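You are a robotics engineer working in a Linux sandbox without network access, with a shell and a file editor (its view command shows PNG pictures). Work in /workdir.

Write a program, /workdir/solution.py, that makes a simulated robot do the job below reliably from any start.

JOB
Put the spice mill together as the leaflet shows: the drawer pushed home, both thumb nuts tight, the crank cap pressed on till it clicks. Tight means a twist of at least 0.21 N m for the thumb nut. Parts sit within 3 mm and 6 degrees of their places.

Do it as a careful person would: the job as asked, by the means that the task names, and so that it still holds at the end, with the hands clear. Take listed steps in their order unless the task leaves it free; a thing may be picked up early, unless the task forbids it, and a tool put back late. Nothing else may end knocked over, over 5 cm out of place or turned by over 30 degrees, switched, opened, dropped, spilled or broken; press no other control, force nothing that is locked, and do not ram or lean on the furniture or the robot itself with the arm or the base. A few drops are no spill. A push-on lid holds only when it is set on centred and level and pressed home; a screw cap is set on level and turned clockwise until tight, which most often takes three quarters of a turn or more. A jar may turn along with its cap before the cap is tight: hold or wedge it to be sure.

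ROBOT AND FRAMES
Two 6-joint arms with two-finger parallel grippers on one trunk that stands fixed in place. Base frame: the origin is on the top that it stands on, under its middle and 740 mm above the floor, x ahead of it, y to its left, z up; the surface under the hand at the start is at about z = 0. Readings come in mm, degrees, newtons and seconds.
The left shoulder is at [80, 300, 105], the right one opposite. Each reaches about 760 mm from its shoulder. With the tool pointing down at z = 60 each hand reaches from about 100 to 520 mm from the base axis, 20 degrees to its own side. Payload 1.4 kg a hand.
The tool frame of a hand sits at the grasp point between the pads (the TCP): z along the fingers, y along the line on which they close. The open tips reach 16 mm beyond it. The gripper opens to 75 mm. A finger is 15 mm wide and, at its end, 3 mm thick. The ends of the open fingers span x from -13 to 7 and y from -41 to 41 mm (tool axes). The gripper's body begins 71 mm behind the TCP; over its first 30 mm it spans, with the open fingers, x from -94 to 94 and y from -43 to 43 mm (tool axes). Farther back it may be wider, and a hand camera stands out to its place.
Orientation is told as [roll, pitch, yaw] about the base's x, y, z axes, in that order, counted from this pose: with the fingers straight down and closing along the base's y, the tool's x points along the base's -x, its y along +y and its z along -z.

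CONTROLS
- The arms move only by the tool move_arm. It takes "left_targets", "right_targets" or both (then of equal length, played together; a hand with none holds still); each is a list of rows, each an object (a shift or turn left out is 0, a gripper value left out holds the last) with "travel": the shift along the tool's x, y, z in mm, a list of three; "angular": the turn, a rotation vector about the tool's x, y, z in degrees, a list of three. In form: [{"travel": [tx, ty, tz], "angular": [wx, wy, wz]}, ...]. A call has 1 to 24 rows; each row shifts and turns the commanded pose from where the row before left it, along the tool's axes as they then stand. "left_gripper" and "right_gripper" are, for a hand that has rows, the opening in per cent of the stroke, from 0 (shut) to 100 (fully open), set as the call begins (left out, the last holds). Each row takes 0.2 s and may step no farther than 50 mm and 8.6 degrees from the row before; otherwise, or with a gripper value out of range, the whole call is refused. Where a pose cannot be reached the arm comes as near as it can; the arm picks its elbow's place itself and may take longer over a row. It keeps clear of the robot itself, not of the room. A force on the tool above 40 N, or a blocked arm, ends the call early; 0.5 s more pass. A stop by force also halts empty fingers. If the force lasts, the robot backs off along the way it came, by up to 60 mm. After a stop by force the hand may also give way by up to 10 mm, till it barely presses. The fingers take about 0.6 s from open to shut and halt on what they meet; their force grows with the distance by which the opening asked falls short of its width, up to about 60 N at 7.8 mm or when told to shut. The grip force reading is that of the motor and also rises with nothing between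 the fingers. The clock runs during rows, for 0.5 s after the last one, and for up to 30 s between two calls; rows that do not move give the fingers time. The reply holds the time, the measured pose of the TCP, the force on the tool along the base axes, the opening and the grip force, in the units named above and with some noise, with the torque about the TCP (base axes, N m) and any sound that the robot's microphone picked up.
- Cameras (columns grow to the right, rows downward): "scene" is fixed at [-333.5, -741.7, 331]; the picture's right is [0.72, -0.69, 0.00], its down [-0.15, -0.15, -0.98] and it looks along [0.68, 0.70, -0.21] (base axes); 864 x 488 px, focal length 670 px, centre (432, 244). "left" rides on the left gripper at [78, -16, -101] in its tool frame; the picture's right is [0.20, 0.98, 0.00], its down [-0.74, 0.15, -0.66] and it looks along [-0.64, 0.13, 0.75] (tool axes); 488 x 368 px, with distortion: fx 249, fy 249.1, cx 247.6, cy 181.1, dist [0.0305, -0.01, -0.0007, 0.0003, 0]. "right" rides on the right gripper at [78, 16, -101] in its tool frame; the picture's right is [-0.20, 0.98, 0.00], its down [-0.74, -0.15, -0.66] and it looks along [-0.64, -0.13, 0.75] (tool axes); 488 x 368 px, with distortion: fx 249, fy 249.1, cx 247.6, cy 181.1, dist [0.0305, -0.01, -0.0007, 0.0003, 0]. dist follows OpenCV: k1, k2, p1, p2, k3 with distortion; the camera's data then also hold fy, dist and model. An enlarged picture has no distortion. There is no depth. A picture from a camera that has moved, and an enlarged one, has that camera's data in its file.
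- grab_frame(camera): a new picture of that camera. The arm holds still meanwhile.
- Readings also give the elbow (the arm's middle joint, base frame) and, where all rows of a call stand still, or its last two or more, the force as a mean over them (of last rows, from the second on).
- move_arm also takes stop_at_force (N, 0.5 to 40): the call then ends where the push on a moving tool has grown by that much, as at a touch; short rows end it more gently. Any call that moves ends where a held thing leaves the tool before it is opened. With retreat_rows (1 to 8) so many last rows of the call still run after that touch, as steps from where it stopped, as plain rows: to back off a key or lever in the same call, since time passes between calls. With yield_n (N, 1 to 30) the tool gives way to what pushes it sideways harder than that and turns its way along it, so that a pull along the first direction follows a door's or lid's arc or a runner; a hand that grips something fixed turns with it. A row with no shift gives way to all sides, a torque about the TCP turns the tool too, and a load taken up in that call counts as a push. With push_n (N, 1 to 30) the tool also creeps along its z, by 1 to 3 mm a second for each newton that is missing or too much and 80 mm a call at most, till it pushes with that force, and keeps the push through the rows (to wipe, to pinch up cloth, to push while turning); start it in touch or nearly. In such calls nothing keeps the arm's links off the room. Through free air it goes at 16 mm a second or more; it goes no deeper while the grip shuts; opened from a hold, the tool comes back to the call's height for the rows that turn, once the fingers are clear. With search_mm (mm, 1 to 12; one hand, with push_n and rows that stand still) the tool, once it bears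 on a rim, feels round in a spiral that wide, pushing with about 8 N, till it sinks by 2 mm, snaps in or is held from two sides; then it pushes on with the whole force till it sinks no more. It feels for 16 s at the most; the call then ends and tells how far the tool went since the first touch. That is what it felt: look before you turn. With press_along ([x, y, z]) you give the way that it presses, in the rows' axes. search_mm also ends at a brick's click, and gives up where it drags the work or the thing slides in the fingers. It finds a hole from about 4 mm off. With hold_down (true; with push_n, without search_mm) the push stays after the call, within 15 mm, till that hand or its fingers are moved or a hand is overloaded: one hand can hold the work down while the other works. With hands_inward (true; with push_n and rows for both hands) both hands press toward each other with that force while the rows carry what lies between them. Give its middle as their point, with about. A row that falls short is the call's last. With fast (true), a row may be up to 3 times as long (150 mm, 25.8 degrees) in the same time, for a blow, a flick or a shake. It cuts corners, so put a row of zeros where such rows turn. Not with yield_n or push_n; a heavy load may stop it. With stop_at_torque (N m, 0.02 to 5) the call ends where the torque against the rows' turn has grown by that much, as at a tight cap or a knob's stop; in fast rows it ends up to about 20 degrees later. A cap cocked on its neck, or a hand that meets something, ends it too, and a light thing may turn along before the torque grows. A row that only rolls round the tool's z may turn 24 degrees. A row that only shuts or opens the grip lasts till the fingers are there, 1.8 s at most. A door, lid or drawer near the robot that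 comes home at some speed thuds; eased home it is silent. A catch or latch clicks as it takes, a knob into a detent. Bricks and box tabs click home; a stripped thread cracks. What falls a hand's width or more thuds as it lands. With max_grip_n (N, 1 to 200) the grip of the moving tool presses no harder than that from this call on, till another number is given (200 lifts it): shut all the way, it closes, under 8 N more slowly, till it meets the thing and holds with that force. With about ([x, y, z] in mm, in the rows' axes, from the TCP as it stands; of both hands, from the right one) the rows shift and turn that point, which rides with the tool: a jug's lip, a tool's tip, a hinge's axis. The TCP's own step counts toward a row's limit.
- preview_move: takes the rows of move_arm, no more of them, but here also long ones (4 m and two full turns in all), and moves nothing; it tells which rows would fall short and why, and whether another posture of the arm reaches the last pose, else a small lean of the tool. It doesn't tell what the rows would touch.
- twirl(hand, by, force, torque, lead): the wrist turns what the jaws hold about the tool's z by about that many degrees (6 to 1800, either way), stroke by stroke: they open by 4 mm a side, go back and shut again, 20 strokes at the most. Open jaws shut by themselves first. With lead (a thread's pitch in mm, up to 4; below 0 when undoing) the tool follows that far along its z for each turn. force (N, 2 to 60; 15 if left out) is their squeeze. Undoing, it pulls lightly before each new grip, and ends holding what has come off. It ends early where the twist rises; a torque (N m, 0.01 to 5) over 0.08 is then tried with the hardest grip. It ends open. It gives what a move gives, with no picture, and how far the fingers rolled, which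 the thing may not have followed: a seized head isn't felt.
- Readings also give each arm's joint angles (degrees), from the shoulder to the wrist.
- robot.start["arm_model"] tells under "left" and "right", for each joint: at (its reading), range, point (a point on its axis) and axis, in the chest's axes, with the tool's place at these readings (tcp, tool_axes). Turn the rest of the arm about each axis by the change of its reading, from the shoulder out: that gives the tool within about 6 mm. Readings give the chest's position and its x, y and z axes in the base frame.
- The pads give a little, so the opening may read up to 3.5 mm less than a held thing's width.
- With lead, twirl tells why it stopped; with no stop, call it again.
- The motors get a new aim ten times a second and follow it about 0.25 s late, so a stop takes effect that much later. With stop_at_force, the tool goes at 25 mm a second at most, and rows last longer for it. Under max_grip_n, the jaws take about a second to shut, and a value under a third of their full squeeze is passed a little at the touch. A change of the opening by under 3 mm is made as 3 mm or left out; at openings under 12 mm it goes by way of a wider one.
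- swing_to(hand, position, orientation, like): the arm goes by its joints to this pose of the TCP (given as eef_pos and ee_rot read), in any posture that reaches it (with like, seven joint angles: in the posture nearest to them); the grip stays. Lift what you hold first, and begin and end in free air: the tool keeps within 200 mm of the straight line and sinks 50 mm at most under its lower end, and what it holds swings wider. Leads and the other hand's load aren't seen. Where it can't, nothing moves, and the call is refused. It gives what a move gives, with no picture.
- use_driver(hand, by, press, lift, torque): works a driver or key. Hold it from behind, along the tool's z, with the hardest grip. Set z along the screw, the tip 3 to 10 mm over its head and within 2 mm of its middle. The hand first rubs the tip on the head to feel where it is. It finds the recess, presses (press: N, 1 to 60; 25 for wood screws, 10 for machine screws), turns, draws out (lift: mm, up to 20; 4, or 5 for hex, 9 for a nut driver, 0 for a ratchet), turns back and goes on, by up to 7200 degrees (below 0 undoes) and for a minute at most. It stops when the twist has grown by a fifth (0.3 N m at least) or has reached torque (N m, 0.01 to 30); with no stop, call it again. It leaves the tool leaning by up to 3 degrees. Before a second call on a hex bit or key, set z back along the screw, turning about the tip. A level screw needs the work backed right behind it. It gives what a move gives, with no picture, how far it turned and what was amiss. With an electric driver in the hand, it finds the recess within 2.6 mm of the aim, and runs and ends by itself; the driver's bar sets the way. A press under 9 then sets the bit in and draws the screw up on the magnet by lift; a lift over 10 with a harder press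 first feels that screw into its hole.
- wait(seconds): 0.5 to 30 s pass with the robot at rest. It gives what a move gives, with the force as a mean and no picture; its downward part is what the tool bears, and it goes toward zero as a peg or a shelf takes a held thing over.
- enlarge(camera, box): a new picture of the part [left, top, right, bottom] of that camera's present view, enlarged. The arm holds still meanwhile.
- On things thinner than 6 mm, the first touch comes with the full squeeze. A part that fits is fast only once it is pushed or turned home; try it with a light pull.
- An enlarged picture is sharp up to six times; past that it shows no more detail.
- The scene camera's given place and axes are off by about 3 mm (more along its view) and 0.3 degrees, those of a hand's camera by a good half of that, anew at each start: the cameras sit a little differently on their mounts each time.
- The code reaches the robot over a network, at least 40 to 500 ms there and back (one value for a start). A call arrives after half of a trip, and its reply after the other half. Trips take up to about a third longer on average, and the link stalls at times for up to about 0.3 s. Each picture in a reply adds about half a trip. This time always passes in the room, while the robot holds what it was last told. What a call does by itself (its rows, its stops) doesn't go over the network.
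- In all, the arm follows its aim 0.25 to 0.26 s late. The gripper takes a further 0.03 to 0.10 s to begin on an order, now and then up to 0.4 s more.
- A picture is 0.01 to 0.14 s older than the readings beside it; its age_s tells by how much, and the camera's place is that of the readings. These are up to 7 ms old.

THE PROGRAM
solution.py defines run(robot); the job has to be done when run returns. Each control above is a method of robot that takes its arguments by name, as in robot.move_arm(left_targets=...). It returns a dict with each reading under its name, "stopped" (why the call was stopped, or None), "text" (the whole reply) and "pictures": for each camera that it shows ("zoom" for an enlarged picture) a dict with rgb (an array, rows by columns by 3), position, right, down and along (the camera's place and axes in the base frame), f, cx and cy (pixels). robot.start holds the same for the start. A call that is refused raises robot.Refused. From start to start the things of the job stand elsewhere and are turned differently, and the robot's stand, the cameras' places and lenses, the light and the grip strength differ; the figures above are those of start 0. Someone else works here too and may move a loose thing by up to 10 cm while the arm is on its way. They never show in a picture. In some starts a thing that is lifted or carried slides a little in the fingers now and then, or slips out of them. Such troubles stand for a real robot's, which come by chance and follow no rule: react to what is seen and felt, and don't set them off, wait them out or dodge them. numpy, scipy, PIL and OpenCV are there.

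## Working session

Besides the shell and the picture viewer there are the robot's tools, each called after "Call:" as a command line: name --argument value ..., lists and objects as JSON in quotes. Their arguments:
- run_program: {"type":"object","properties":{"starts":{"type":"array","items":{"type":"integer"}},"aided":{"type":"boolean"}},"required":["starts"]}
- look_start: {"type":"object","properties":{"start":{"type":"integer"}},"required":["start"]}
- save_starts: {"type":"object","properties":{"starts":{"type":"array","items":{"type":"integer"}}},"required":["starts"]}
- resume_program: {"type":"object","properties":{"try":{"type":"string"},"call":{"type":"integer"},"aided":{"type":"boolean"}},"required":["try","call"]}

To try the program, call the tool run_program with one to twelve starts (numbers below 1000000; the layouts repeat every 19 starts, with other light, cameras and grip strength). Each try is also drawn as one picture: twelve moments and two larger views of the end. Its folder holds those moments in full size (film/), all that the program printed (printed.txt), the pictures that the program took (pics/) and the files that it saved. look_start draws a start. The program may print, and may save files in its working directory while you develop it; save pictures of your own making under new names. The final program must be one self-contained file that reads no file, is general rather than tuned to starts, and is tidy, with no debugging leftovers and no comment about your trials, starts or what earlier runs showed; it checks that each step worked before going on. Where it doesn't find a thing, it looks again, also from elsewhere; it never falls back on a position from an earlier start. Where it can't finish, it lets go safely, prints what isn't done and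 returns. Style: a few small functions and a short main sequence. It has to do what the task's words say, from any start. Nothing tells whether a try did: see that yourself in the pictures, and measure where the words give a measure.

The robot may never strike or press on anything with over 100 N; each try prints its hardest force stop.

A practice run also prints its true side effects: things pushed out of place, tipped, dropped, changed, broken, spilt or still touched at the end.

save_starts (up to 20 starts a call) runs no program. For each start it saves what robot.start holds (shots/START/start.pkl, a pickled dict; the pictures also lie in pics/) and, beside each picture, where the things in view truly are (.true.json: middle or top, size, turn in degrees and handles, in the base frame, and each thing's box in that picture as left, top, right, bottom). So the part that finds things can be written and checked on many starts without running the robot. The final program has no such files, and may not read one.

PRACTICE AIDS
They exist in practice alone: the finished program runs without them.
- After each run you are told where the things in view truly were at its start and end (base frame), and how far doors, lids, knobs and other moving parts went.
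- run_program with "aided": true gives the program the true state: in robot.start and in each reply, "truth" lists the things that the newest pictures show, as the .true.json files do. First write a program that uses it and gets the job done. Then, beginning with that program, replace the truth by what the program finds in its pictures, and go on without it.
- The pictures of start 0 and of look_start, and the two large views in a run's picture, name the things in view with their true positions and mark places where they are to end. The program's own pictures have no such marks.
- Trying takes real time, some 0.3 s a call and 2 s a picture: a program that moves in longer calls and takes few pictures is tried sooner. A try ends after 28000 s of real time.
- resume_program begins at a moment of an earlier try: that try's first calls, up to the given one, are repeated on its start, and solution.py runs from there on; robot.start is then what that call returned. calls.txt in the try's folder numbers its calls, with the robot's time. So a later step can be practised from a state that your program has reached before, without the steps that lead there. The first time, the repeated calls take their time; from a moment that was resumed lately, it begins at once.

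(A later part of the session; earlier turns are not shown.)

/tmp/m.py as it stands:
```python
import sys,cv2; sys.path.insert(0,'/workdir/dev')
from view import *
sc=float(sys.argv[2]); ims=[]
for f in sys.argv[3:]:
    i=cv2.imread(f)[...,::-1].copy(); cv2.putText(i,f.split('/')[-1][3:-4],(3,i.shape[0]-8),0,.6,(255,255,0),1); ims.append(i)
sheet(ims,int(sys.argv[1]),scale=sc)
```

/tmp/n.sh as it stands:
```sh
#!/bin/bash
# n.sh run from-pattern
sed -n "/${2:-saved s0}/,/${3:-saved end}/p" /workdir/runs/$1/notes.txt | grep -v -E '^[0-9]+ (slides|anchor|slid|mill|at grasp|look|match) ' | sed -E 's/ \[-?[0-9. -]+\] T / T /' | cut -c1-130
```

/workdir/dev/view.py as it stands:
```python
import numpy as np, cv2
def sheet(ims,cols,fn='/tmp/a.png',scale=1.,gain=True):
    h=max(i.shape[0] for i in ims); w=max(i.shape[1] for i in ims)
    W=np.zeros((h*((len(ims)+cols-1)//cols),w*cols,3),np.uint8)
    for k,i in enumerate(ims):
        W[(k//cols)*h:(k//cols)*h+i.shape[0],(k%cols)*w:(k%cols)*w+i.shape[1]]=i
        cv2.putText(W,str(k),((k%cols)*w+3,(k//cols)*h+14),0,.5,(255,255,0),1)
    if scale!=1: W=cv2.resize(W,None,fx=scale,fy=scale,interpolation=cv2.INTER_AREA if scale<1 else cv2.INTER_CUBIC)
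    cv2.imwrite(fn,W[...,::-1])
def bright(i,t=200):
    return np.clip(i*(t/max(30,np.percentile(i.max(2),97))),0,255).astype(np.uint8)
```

```bash
/tmp/n.sh 048_start8 "saved s3" "not to be found" | grep -v -E ' (place|gripped|lined) '
```

```text
223 == saved s3 cpu 125 real 462 clock 506.30
223 pick burr left 18.67 [ 0.5 0.6 -0.6] -0.77
228 fit burr 0.64 [67.8] T [ 1 -1  0] 18/18
230 fit burr 0.66 [70.6] T [1 0 0] 18/18
234 fit burr 0.67 [73.1] T [ 2 -1  2] 18/18
237 fit burr 0.29 [25.8] T [0 1 5] 1/5
237 fit burr 0.64 [67.] T [1 1 0] 4/5
239 hop 0 127 [ 2.5 -1.6 1.4] [ 2. -1.2 -2. ]
240 hop 1 127 [ 1.4 0.6 -2. ] [ 1.5 -1.3 -1.8]
241 hop 2 127 [ 3.9 -1.6 1.7] [ 0.4 0.4 -3.6]
242 hop 3 127 [ 2.8 -2.7 2.5] [ 0.2 -1.5 -1.7]
243 hop 4 127 [ 1.3 -3.2 -1.6] [ 1.8 -1.7 -1.4]
244 hop 5 127 [-0.4 -2.6 -0.2] [ 0.1 -1. -3.4]
245 hop 6 127 [-0.3 -3.4 -3.8] [ 0.9 -0.1 -2.6]
250 fit burr 0.38 [23.9 36.8 51.5] T [1 0 1] 1/1
250 miss [ 2.7 -2.2 5.9] [0. 0.] [-0.  0.7 1.7]
255 hop 0 103 [ 3.5 -3.  0.6] [ 1.6 -3.4 0.1]
256 hop 1 103 [ 3.1 -2.4 -0.1] [ 2.3 -2.7 -1.4]
257 hop 2 103 [ 1.1 -1.  0.4] [ 1.3 -1.5 -3.4]
258 hop 3 103 [ 1.9 -0.1 -1.3] [ 1.6 -1.3 -0.1]
259 hop 4 103 [ 0.1 -0.7 -1.8] [ 2. -1.8 -0.8]
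264 fit burr 0.35 [48.9 57.4 17.1] T [ 0  1 -1] 1/1
264 miss [ 0.6 -1.7 16.5] [0. 0.] [ 1. -0.3 -3.4]
268 hop 5 103 [ 2.9 -1.4 0.7] [ 1.7 -1.3 -0.8]
269 hop 6 103 [ 1.1 0. -0.1] [-0.4 0.8 -1.7]
270 hop 7 103 [0.3 0. 1.5] [ 1.5 -0.9 -1.9]
271 hop 8 103 [1.5 0.8 0.1] [ 0.6 -1.2 -1.7]
272 hop 9 103 [ 1. -1.4 -0.3] [ 1.3 -0.8 -2. ]
277 fit burr 0.24 [51. 17.6 15.9] T [ 0  0 -1] 1/1
277 miss [ 1.  0.1 12. ] [0. 0.] [ 0.5 -0.8 -2. ]
281 hop 10 103 [ 2. -0.9 -0.7] [ 1. -1.6 0.1]
282 hop 11 103 [ 2.7 -0.4 -0.6] [ 0.5 -1.6 -0.8]
283 hop 12 103 [ 1.4 -1. -0.9] [-0.1 -1.4 -1.6]
284 hop 13 103 [ 2.  1.6 -0.3] [ 0.7 -1.9 -1.7]
285 hop 14 103 [ 2.  0.4 -0.7] [ 0.5 -2.2 -1.4]
286 TROUBLE burr the burr does not go on
295 fit burr 0.62 [68.3] T [2 0 2] 59/59
298 fit burr 0.65 [66.8] T [2 1 0] 1/1
300 hop 0 127 [ 0.4 1.3 -7.4] [ 1.7 -2.2 -1.3]
306 fit burr 0.30 [49.8 28.3 15.1] T [1 0 1] 2/0
306 miss [-2.  0.7 5.4] [0. 0.] [-1.4 -1.2 0.3]
309 hop 0 103 [ 3.4 -2.9 1.6] [ 1.6 -2.1 1.2]
310 hop 1 103 [ 0.2 1.2 -6. ] [ 1.2 -1.8 -2.5]
311 seated [-1.3 0.6 7.9] [ 0.  1.1 -2.1]
315 result burr [61.3 49.2] T [0 0 0] 0/0
315 TRUE burr [-2  1  0] t0 y180 mill [371.0, -190.0] -90.0
315 == saved s4 cpu 136 real 663 clock 729.30
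315 pick hopper left 25.01 [ 0.6 -0.6 -0.5] -0.87
319 fit hopper 0.64 [71.9] T [-2 -2 -1] 0/0
321 fit hopper 0.69 [72.3] T [-3 -2  0] 0/0
326 fit hopper 0.69 [73.] T [-2 -2  0] 0/1
328 fit hopper 0.67 [73.4] T [0 0 0] 1/1
330 hop 0 95 [ 2.2 -1.6 -3. ] [ 1.1 -2.7 1.4]
335 fit hopper 0.59 [78.1 50.4 41.9] T [1 0 1] 1/1
335 fit burr 0.48 [46.8 52.5 48.5] T [ 1 -1  0] 0/0
335 miss [ 2.6 -2.1 6.6] [-0.3 -0.1] [ 0.8 -0.1 0.4]
340 hop 0 6 [ 1.4 -3. -0.4] [-0.7 -0.2 0.4]
341 hop 1 6 [ 0.8 -1.3 -1.1] [ 0.6 -0.9 1.4]
342 hop 2 6 [ 0.1 0.1 -0.1] [ 0.4 -0.8 -0.6]
343 hop 3 6 [ 1.5 1.4 -5.6] [ 0.3 -1.2 0.1]
344 seated [-0.5 0.4 -0.1] [-1.9 1.2 -1.2]
348 result hopper [71.4 69.1] T [ 2 -2  0] 1/0
348 TRUE hopper [-2  1  0] t0 mill [371.0, -190.0] -90.0
348 == saved s5 cpu 143 real 716 clock 790.40
348 pick pillar right 24.26 [ 0.2 -0.9 -0.5] -0.87
354 fit pillar 0.60 [57.5] T [ 4 -2  0] 0/0
356 fit pillar 0.66 [67.4] T [ 5 -3  0] 0/0
363 fit pillar 0.73 [68.9] T [ 4 -4  0] 2/1
365 fit pillar 0.73 [76.5] T [ 1 -3  0] 1/1
370 fit pillar 0.72 [75.6 58.8] T [ 2 -2 -1] 1/1
370 miss [0.9 3.5 3.9] [0. 0.] [0. 0.8 0.3]
373 hop 0 95 [ 0.4 0.4 -2.9] [1.5 0.5 1.6]
374 seated [ 0.3 0.2 -1. ] [0.2 1.5 3.4]
378 result pillar [60.2 61.3] T [ 1 -1  0] 0/0
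378 TRUE pillar [0 0 0] t0 mill [371.0, -190.0] -90.0
378 == saved s6 cpu 149 real 771 clock 836.40
378 pick pillar right 24.52 [ 0.7 -0.3 -0.6] -0.81
384 fit pillar 0.67 [71.1] T [ 2 -2  0] 0/0
386 fit pillar 0.69 [75.4] T [ 1 -2  0] 0/0
390 fit pillar 0.69 [73.5] T [ 1 -3  0] 1/1
392 fit pillar 0.71 [75.2] T [ 1 -1  0] 1/1
397 fit pillar 0.66 [72.3 59.5] T [ 2 -1  0] 1/1
397 miss [ 1.5 -0.5 6.3] [0. 0.] [-0.1 0.5 0.4]
400 hop 0 95 [ 0.5 1.1 -5.8] [ 0.7 -2.5 0.2]
401 seated [ 1.5 -0.2 -0.2] [ 1. -0.5 2.5]
405 result pillar [38. 78.6] T [0 0 0] 1/0
405 TRUE pillar [ 0 -1  0] t0 mill [371.0, -190.0] -90.0
405 == saved s7 cpu 155 real 844 clock 896.30
405 pick bridge right 5.47 [ 0. -0.7 -0.7] -0.74
411 fit bridge 0.70 [69.6] T [ 1 -3  0] 0/0
413 fit bridge 0.63 [61.5] T [ 1 -3  0] 0/0
417 fit bridge 0.66 [64.7] T [ 1 -3  1] 0/0
417 put down bridge [292.8 140.9 12. ] [-0. 0. 1.]
420 TROUBLE bridge the right arm stopped: stopped in row 7 (right hand): the held thing left the tool; the commanded pose is now t
430 confirm bridge 4 0.71 [71.2 70.6] 0.40 -0.29 46.06 [370.8 149.  16.3] 0.00
430 pick bridge left 13.64 [ 0.2 -0.8 -0.6] -0.81
434 fit bridge 0.77 [69.9] T [ 2 -2  0] 0/0
436 fit bridge 0.49 [44.1] T [ 3 -2  0] 0/0
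440 fit bridge 0.58 [50.8] T [ 2 -1  0] 0/0
442 fit bridge 0.48 [47.4] T [ 1 -2 -1] 2/1
446 fit bridge 0.55 [32.5 64.6] T [ 3 -1  0] 1/1
446 fit shaft 0.35 [26.4 34.3] T [-1 -1  1] 1/0
446 miss [0.8 0.7 4.3] [-0.4 -2. ] [ 0.9 0.4 -1. ]
451 hop 0 47 [ 1.4 -0.4 -8. ] [ 2.8 -2.4 0.1]
452 hop 0 37 [ 1.8 0.2 -6.8] [ 1.7 -1.9 1.1]
453 hop 0 30 [ 1.5 -0.2 -6.8] [ 1.8 -2.3 0.7]
459 fit bridge 0.47 [32.9 62.5 35.9] T [ 1  0 -1] 0/0
459 miss [ 0.5 -0.8 1.6] [0. 0.] [ 0. -0.3 -0.3]
462 hop 0 23 [ 1.6 -0.9 -0.9] [ 2.3 -3.  0.8]
463 hop 1 23 [ 2.  0.5 -0.6] [ 2. -1.4 0.3]
464 hop 2 23 [ 1.9 0.4 -0.8] [ 1.9 -1.9 0.3]
465 hop 3 23 [ 3.1 1.2 -1. ] [ 1.8 -2.5 -0.5]
466 hop 4 23 [ 1.7 -0.2 -0.5] [ 2.3 -2.9 1.5]
472 fit bridge 0.52 [42.3 48.6 59.5] T [2 0 0] 1/1
472 miss [1.2 1.1 6.2] [0. 0.] [-0.5 -0.6 0.9]
475 hop 5 23 [ 2.3 0.3 -4.8] [ 1.4 -1.2 -0.3]
476 seated [2. 0.5 1. ] [ 2. -3.1 2.1]
480 result bridge [49.5 79.3] T [2 0 0] 1/0
480 TRUE bridge [0 0 1] t0 y181 mill [371.0, -190.0] -90.0
480 == saved s8 cpu 182 real 1292 clock 1078.30
480 pick nut right 24.59 [ 0.7 -0.3 -0.7] -0.74
485 fit nut 0.60 [63.] T [-1  0  1] 0/0
487 fit nut 0.67 [67.7] T [-1 -1  1] 0/0
494 fit nut 0.71 [70.] T [-2  0  1] 0/0
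496 fit nut 0.65 [69.6] T [1 2 0] 0/1
501 fit nut 0.43 [53. 24.8] T [1 0 0] 0/1
501 miss [-1.1 -0.5 4.2] [0. 0.] [-0.4 0.3 -0.2]
504 hop 0 15 [ 1.  0.9 -2.5] [ 0.6 -0.2 1.9]
505 seated [ 1.2 0.4 11.7] [-2.5 -0.6 5.5]
509 result nut [71.4 59.6] T [1 0 0] 0/0
509 TRUE nut [0 0 6] t0 mill [371.0, -190.0] -90.0
509 == saved s9 cpu 192 real 1450 clock 1120.60
509 pick nut right 24.31 [ 0.7 -0.4 -0.7] -0.74
514 fit nut 0.66 [71.] T [-1 -3  1] 0/0
516 fit nut 0.71 [74.] T [-1 -3  1] 0/0
521 fit nut 0.64 [68.9] T [-2 -3  1] 0/0
523 fit nut 0.64 [67.] T [ 1 -1  1] 0/1
528 fit nut 0.41 [51.4 20.3] T [0 0 0] 0/0
528 miss [-1.9 0.2 6.3] [0. 0.] [0.3 0.3 0.2]
531 hop 0 15 [ 0.1 -0.4 -3.5] [-0.6 -0.4 0.1]
532 seated [-0.1 0.2 6.2] [ 1. -0.4 1.5]
536 result nut [66.1 59.2] T [0 0 1] 0/0
536 TRUE nut [0 0 6] t0 mill [370.0, -190.0] -90.0
536 == saved s10 cpu 202 real 1529 clock 1174.40
536 pick spacer right 22.90 [ 0.4 -0.6 -0.7] -0.74
541 fit spacer 0.59 [62.8] T [-4 -3  1] 0/0
543 fit spacer 0.62 [60.2] T [-4 -4  0] 0/0
548 fit spacer 0.53 [55.5] T [-3 -4  0] 2/1
550 fit spacer 0.61 [60.5] T [ 0 -1  1] 2/2
555 fit spacer 0.38 [60. 16.4] T [1 0 0] 0/1
555 fit shaft 0.47 [49.2 52. ] T [0 0 1] 0/0
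555 miss [-0.  1.2 6.4] [ 0.3 -0.1] [-0.2 -0.2 0.6]
559 hop 0 39 [ 0.1 0.8 -6.6] [0.4 0.6 0.8]
560 hop 0 29 [-0.1 0.2 -6.2] [ 1.4 -0.5 0.8]
561 hop 0 22 [-0.1 0.6 -5.9] [ 1.4 -0.7 0.7]
562 seated [-0.2 0.6 -0.2] [ 0.7 -0.3 1.4]
566 result spacer [65.8 64.4] T [1 0 0] 0/0
566 TRUE spacer [ 0 -1  1] t0 mill [370.0, -190.0] -90.0
566 == saved s14 cpu 211 real 1613 clock 1226.30
566 pick ring right 22.71 [ 0.4 -0.6 -0.7] -0.74
572 fit ring 0.64 [65.6] T [-4  0  1] 0/0
574 fit ring 0.69 [69.9] T [-4  0 -1] 0/0
580 fit ring 0.72 [70.3] T [-4 -1  1] 0/0
583 fit ring 0.63 [64.3] T [ 0 -1  2] 0/0
588 fit ring 0.52 [70.8 28.5] T [0 0 0] 0/1
588 fit shaft 0.41 [45. 49.] T [0 0 1] 0/0
588 miss [-0.  0.5 4.5] [ 0.7 -0.4] [-0.  0.3 0.7]
591 hop 0 25 [-0.7 0.9 -7.5] [ 0.2 -0.5 -0.8]
592 hop 0 15 [ 0.3 0.3 -6.2] [2.3 0.9 1.5]
593 hop 0 8 [-0.5 0.4 -5.4] [2.3 0.8 1.1]
594 seated [-0.7 0. -0.2] [0.7 0.5 1.7]
598 result ring [68.1 64.2] T [1 0 0] 0/0
598 TRUE ring [ 0 -1  0] t0 mill [370.0, -190.0] -90.0
598 == saved s15 cpu 222 real 1677 clock 1291.40
602 square -29.00 61.92 46.59
602 square -29.00 122.79 80.50
602 pick shaft right 3.91 [ 0.7 0.2 -0.7] -0.74
607 fit shaft 0.48 [50.4] T [0 1 0] 0/0
609 fit shaft 0.51 [56.6] T [ 0 -1  1] 0/0
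619 square -1.00 61.42 43.44
619 square -1.00 125.47 83.44
619 TRUE shaft [2 0 0] t0 mill [370.0, -190.0] -90.0
619 == saved s16 cpu 227 real 1720 clock 1352.70
619 pick crank right 13.32 [ 0.8 -0.3 -0.6] -0.81
624 fit crank 0.61 [60.3] T [-2 -3  0] 0/0
626 fit crank 0.60 [62.7] T [-1 -2  0] 0/0
631 fit crank 0.63 [60.1] T [ 0 -1  0] 1/0
633 fit crank 0.62 [66.3] T [ 1 -1  0] 0/0
637 fit crank 0.49 [62.2 32.4] T [1 0 0] 1/0
637 fit shaft 0.44 [43.3 49.9] T [0 0 1] 0/0
637 miss [-0.6 1.5 7.7] [0.5 0.1] [0.6 0.4 0.3]
640 hop 0 16 [ 1. -0.1 -5.3] [ 1.6 -0.1 1.1]
641 hop 0 6 [ 0.4 0.4 -4.6] [ 1.7 -0.7 2.4]
642 seated [-0.5 -1. -0.5] [0. 0.6 1.7]
646 result crank [31.6 23.4] T [-1 -3  0] 11/3
646 TROUBLE crank the crank is not seen in its place
652 result crank [39.2 28.8] T [-1 -2  1] 9/3
686 TROUBLE crank not to be found: crank
```

```bash
cd /workdir/runs/048_start8; python3 /tmp/m.py 1 0.9 fit0250* fit0264* fit0306* fit0646* fit0652*; grep -E '^(23[5-9]|24[0-9]|25[0-9]|26[0-9]|41[7-9]|420) ' joints.txt; grep -E '^(418|419|420) ' texts.txt | sed -E 's/\| left_[^|]*//g' | cut -c1-330
```

```text
236 l burr -+++-- [ 0.09  0.33 -0.15  0.98 -0.13 -0.22] [-0.9, 2.2, -3.6] [-0.01, -0.02, 0.04]
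238 r None +-+-++ [ 0.26  0.4   0.17 -0.1  -0.07  0.02] [1.0, -0.9, 0.5] [0.0, 0.03, -0.03]
239 l burr 0-+-00 [-0.14  0.4  -0.14  1.16  0.09  0.09] [2.0, -1.2, -2.0] [0.04, 0.03, 0.01]
240 l burr 0-+-00 [-0.13 -0.04  0.3   0.46 -0.11  0.04] [1.5, -1.3, -1.8] [0.03, 0.0, 0.0]
241 l burr -+-0++ [-0.24  0.7  -0.33  0.85  0.22 -0.03] [0.4, 0.4, -3.6] [0.0, 0.0, -0.06]
242 l burr --+-++ [-0.11  0.49  0.15  0.57  0.09 -0.07] [0.2, -1.5, -1.7] [0.02, -0.02, -0.01]
243 l burr --+-++ [-0.08  0.17 -0.09  0.82 -0.03 -0.1 ] [1.8, -1.7, -1.4] [0.06, -0.01, -0.05]
244 l burr --+-++ [-0.11  0.17  0.31  0.32 -0.01 -0.07] [0.1, -1.0, -3.4] [0.01, 0.0, 0.0]
245 l burr -000++ [-0.21 -0.14  0.19  0.46  0.49 -0.07] [0.9, -0.1, -2.6] [0.02, 0.04, -0.03]
246 l burr --+-++ [-0.05 -0.42  0.63  0.31 -0.16 -0.15] [1.2, -2.7, -2.3] [0.04, 0.03, -0.05]
249 r None +-+--- [-0.76 -0.03  0.23 -0.14  0.4   0.08] [1.0, -0.6, 2.1] [-0.05, 0.0, 0.04]
251 l burr +-+--- [-0.   -0.39  0.18  0.87  0.13  0.09] [0.3, -1.0, -2.9] [0.0, 0.02, 0.04]
252 l burr 0-++++ [-0.18 -0.31  0.1   0.58 -0.18 -0.08] [2.4, -3.4, -2.3] [0.03, 0.0, 0.0]
253 l burr --++-- [-0.05 -0.08 -0.21  0.06  0.38 -0.06] [0.3, -0.8, -2.9] [-0.02, -0.02, -0.01]
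254 l burr ---++- [-0.09 -0.12 -0.06 -0.06  0.19  0.12] [-0.4, 1.4, -4.6] [0.0, 0.0, -0.03]
255 l burr 00+-00 [-0.15 -0.02  0.32  1.07 -0.01 -0.12] [1.6, -3.4, 0.1] [0.12, 0.04, -0.02]
256 l burr 00+-00 [-0.17 -0.17  0.21  1.53  0.01 -0.11] [2.3, -2.7, -1.4] [0.1, 0.02, 0.03]
257 l burr 00+-00 [-0.13  0.11  0.66 -0.1   0.07 -0.09] [1.3, -1.5, -3.4] [0.04, 0.02, -0.01]
258 l burr 00+-00 [ 0.02 -0.01  0.29  0.6  -0.14 -0.16] [1.6, -1.3, -0.1] [0.16, 0.08, 0.02]
259 l burr 00+-00 [-0.17 -0.11  0.47  0.31  0.09 -0.03] [2.0, -1.8, -0.8] [0.11, 0.03, 0.01]
260 l burr ++-+-- [-0.2   0.49  0.22  0.66  0.1   0.16] [-1.5, 3.0, -4.4] [-0.05, -0.01, 0.02]
263 r None ++-++- [ 0.3   0.13 -0.12  0.06  0.17  0.57] [-1.8, 1.2, -1.8] [-0.06, 0.0, 0.0]
265 l burr --+-++ [-0.07 -0.3  -0.06  0.45  0.1   0.  ] [0.3, 0.9, -2.1] [0.03, -0.01, 0.0]
266 l burr ---++0 [-0.2  -0.21  0.05  0.15  0.33  0.01] [-0.9, 1.1, -4.5] [-0.04, -0.02, 0.02]
267 l burr --+++0 [-0.1   0.02 -0.05  0.22  0.14 -0.06] [0.8, -1.2, -3.2] [0.01, 0.01, -0.02]
268 l burr 00+-00 [-0.14 -0.11  0.94 -0.04 -0.06  0.14] [1.7, -1.3, -0.8] [0.09, 0.06, -0.03]
269 l burr 00+-00 [-0.04  0.02  0.41  0.56 -0.13 -0.04] [-0.4, 0.8, -1.7] [0.02, 0.03, 0.01]
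418 move_arm {} clock: 953.1 | right_eef_pos: [499.5, -180.2, 272.1] | right_ee_rot: [19.6, -58.7, -11.4] | right_force: [-2.4, -1.2, -4.1] | right_ft_torque: [-0.01, 0.03, -0.03] | right_finger_gap: 21.6 | right_finger_force: 55.0 | right_joint angles: [15.3, 0.3, 0.0, 90.2, 28.9, 93.6, 13.5] | right_elbow: [79.8, -294.1, 369.0
419 move_arm {} clock: 958.7 | right_eef_pos: [413.4, 116.3, 280.6] | right_ee_rot: [-42.0, -60.4, 124.2] | right_force: [-1.7, -1.0, -3.1] | right_ft_torque: [0.02, 0.0, -0.07] | right_finger_gap: 21.3 | right_finger_force: 53.7 | right_joint angles: [42.4, 19.3, 0.0, 71.2, 25.5, 57.0, -35.6] | right_elbow: [139.1, -228.0, 353.
420 move_arm {} clock: 960.8 | right_eef_pos: [357.6, 138.8, 158.2] | right_ee_rot: [-19.0, -54.0, 118.9] | right_force: [0.7, -0.2, 0.5] | right_ft_torque: [-0.02, -0.01, -0.03] | right_finger_gap: 11.7 | right_finger_force: 0.1 | right_joint angles: [47.3, 26.2, 0.0, 78.2, 30.9, 51.5, -45.5] | right_elbow: [152.9, -200.0, 341.
```

View /tmp/a.png

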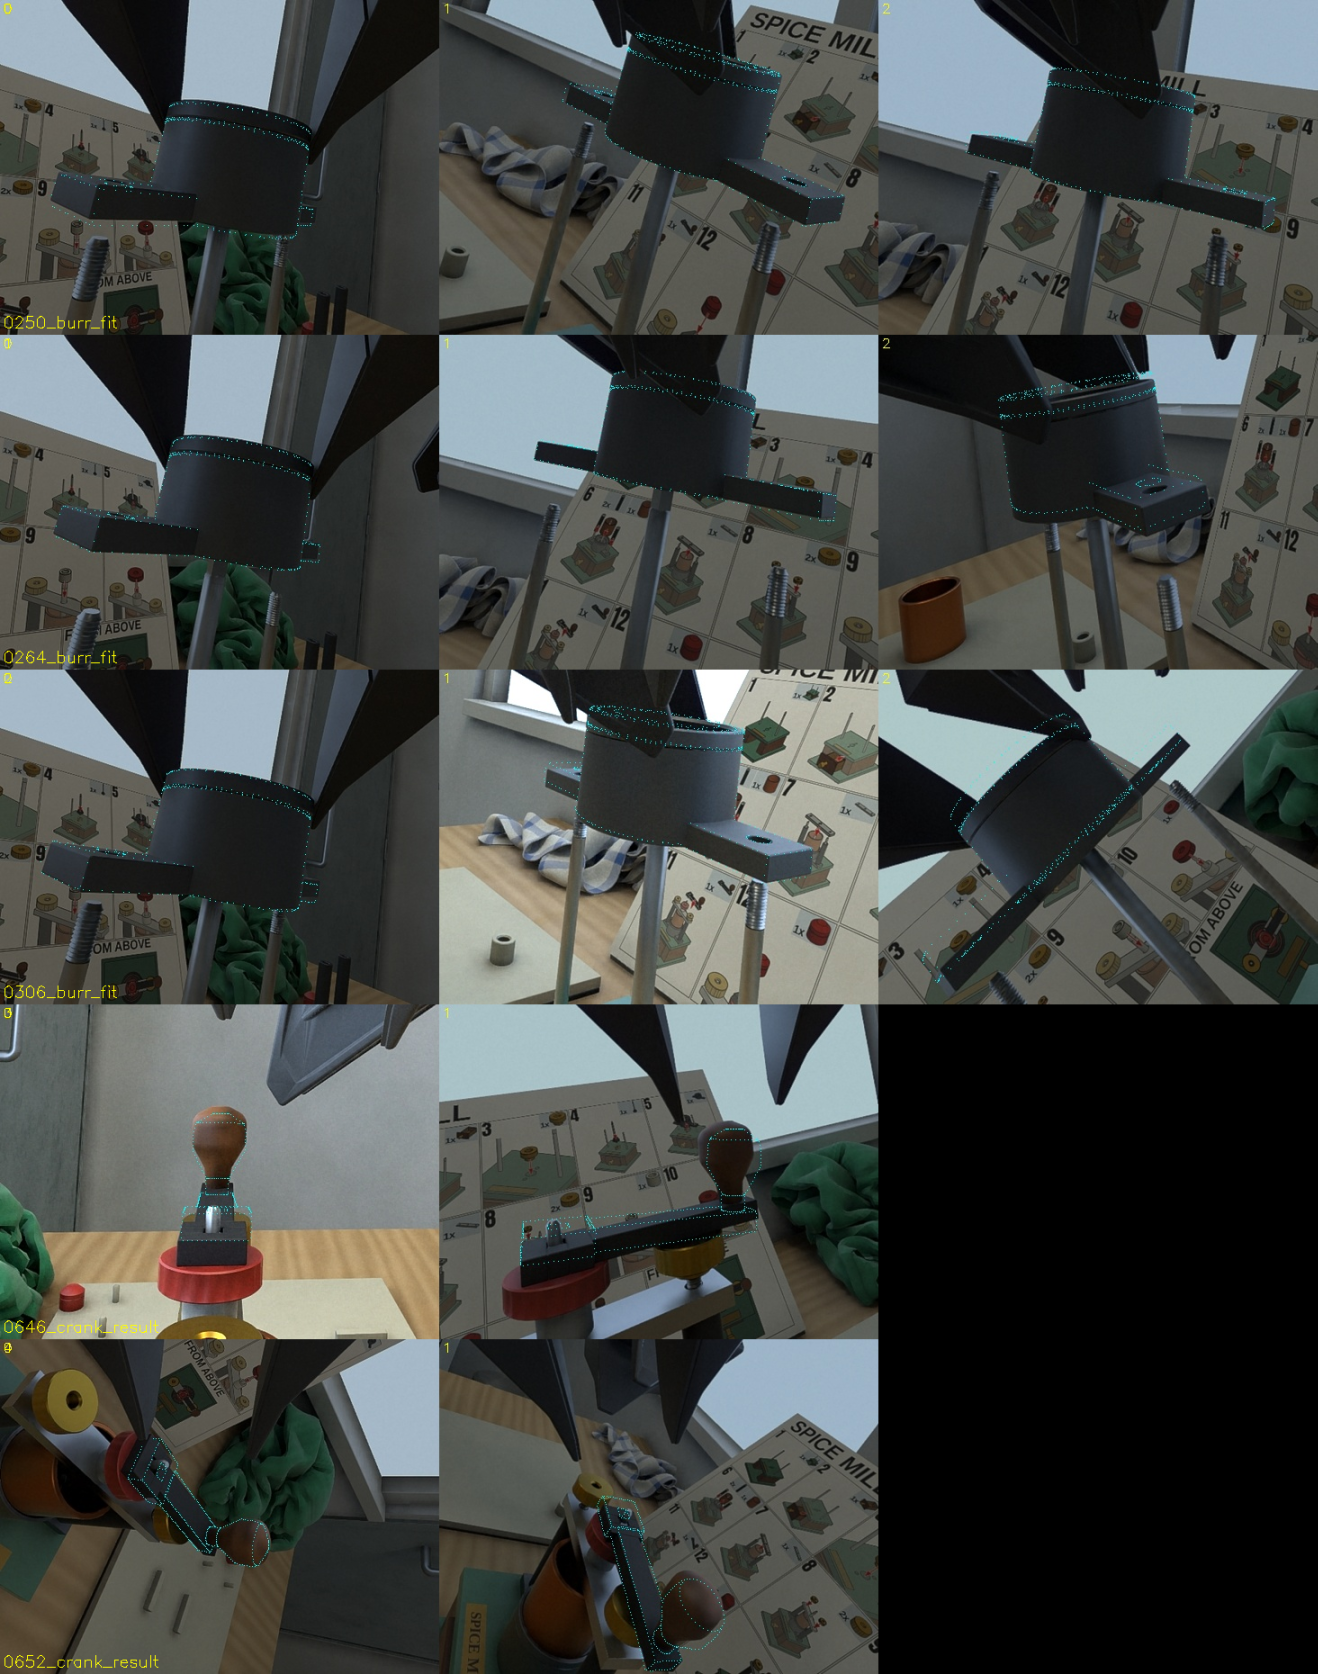

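```bash
cd /workdir; wc -l src/*.py; cat dev/build.py; cat dev/t16.py
```

```text
  209 src/10_geometry.py
   65 src/20_models.py
  165 src/30_vision.py
  232 src/40_arm.py
   77 src/45_parts.py
  188 src/50_cell.py
  108 src/60_calibrate.py
  219 src/65_survey.py
  148 src/70_plan.py
  129 src/80_handle.py
  170 src/82_place.py
  126 src/85_finish.py
  103 src/90_main.py
 1939 total
import glob,sys
src=''.join(open(f).read() for f in sorted(glob.glob('/workdir/src/*.py')))
open('/workdir/dev/lib.py','w').write(src)
if len(sys.argv)>1:
    extra='' if sys.argv[1]=='final' else '\n\n'+open(sys.argv[1]).read()
    open('/workdir/solution.py','w').write(src+extra)
print(src.count('\n'),'lines')
def run(robot):
    import sys,traceback,pickle,json; sys.path.insert(0,'/workdir/dev')
    import h
    H=h.H(globals(),robot); O=json.load(open('/workdir/dev/opts.json')); O={**O,**O.get(str(H.S),{})}
    cell=None
    try:
        if 'state' in O: cell=H.load(O['state'])
        else:
            cell=Cell(H.robot); prepare(cell); H.save(cell,'prep'); survey_table(cell); H.save(cell,'s0'); H.compare(cell)
        H.cell=cell
        for k,(step,part) in enumerate(job_steps(cell)):
            if O.get('first',0)<=k<O.get('last',99) and not (step is tighten and O.get('skip')):
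                persist(cell,step,part); H.note('TRUE',H.errors(cell,[part])); H.save(cell,f's{k+1}')
    except Exception: traceback.print_exc(file=sys.stdout,limit=-4)
    stand_down(cell)
    H.save(cell,'end'); print(H.errors(cell,[p for p in cell.parts if p.placed])); print('calls',H.robot.calls,'real',round(h.time.time()-H.t0))
```

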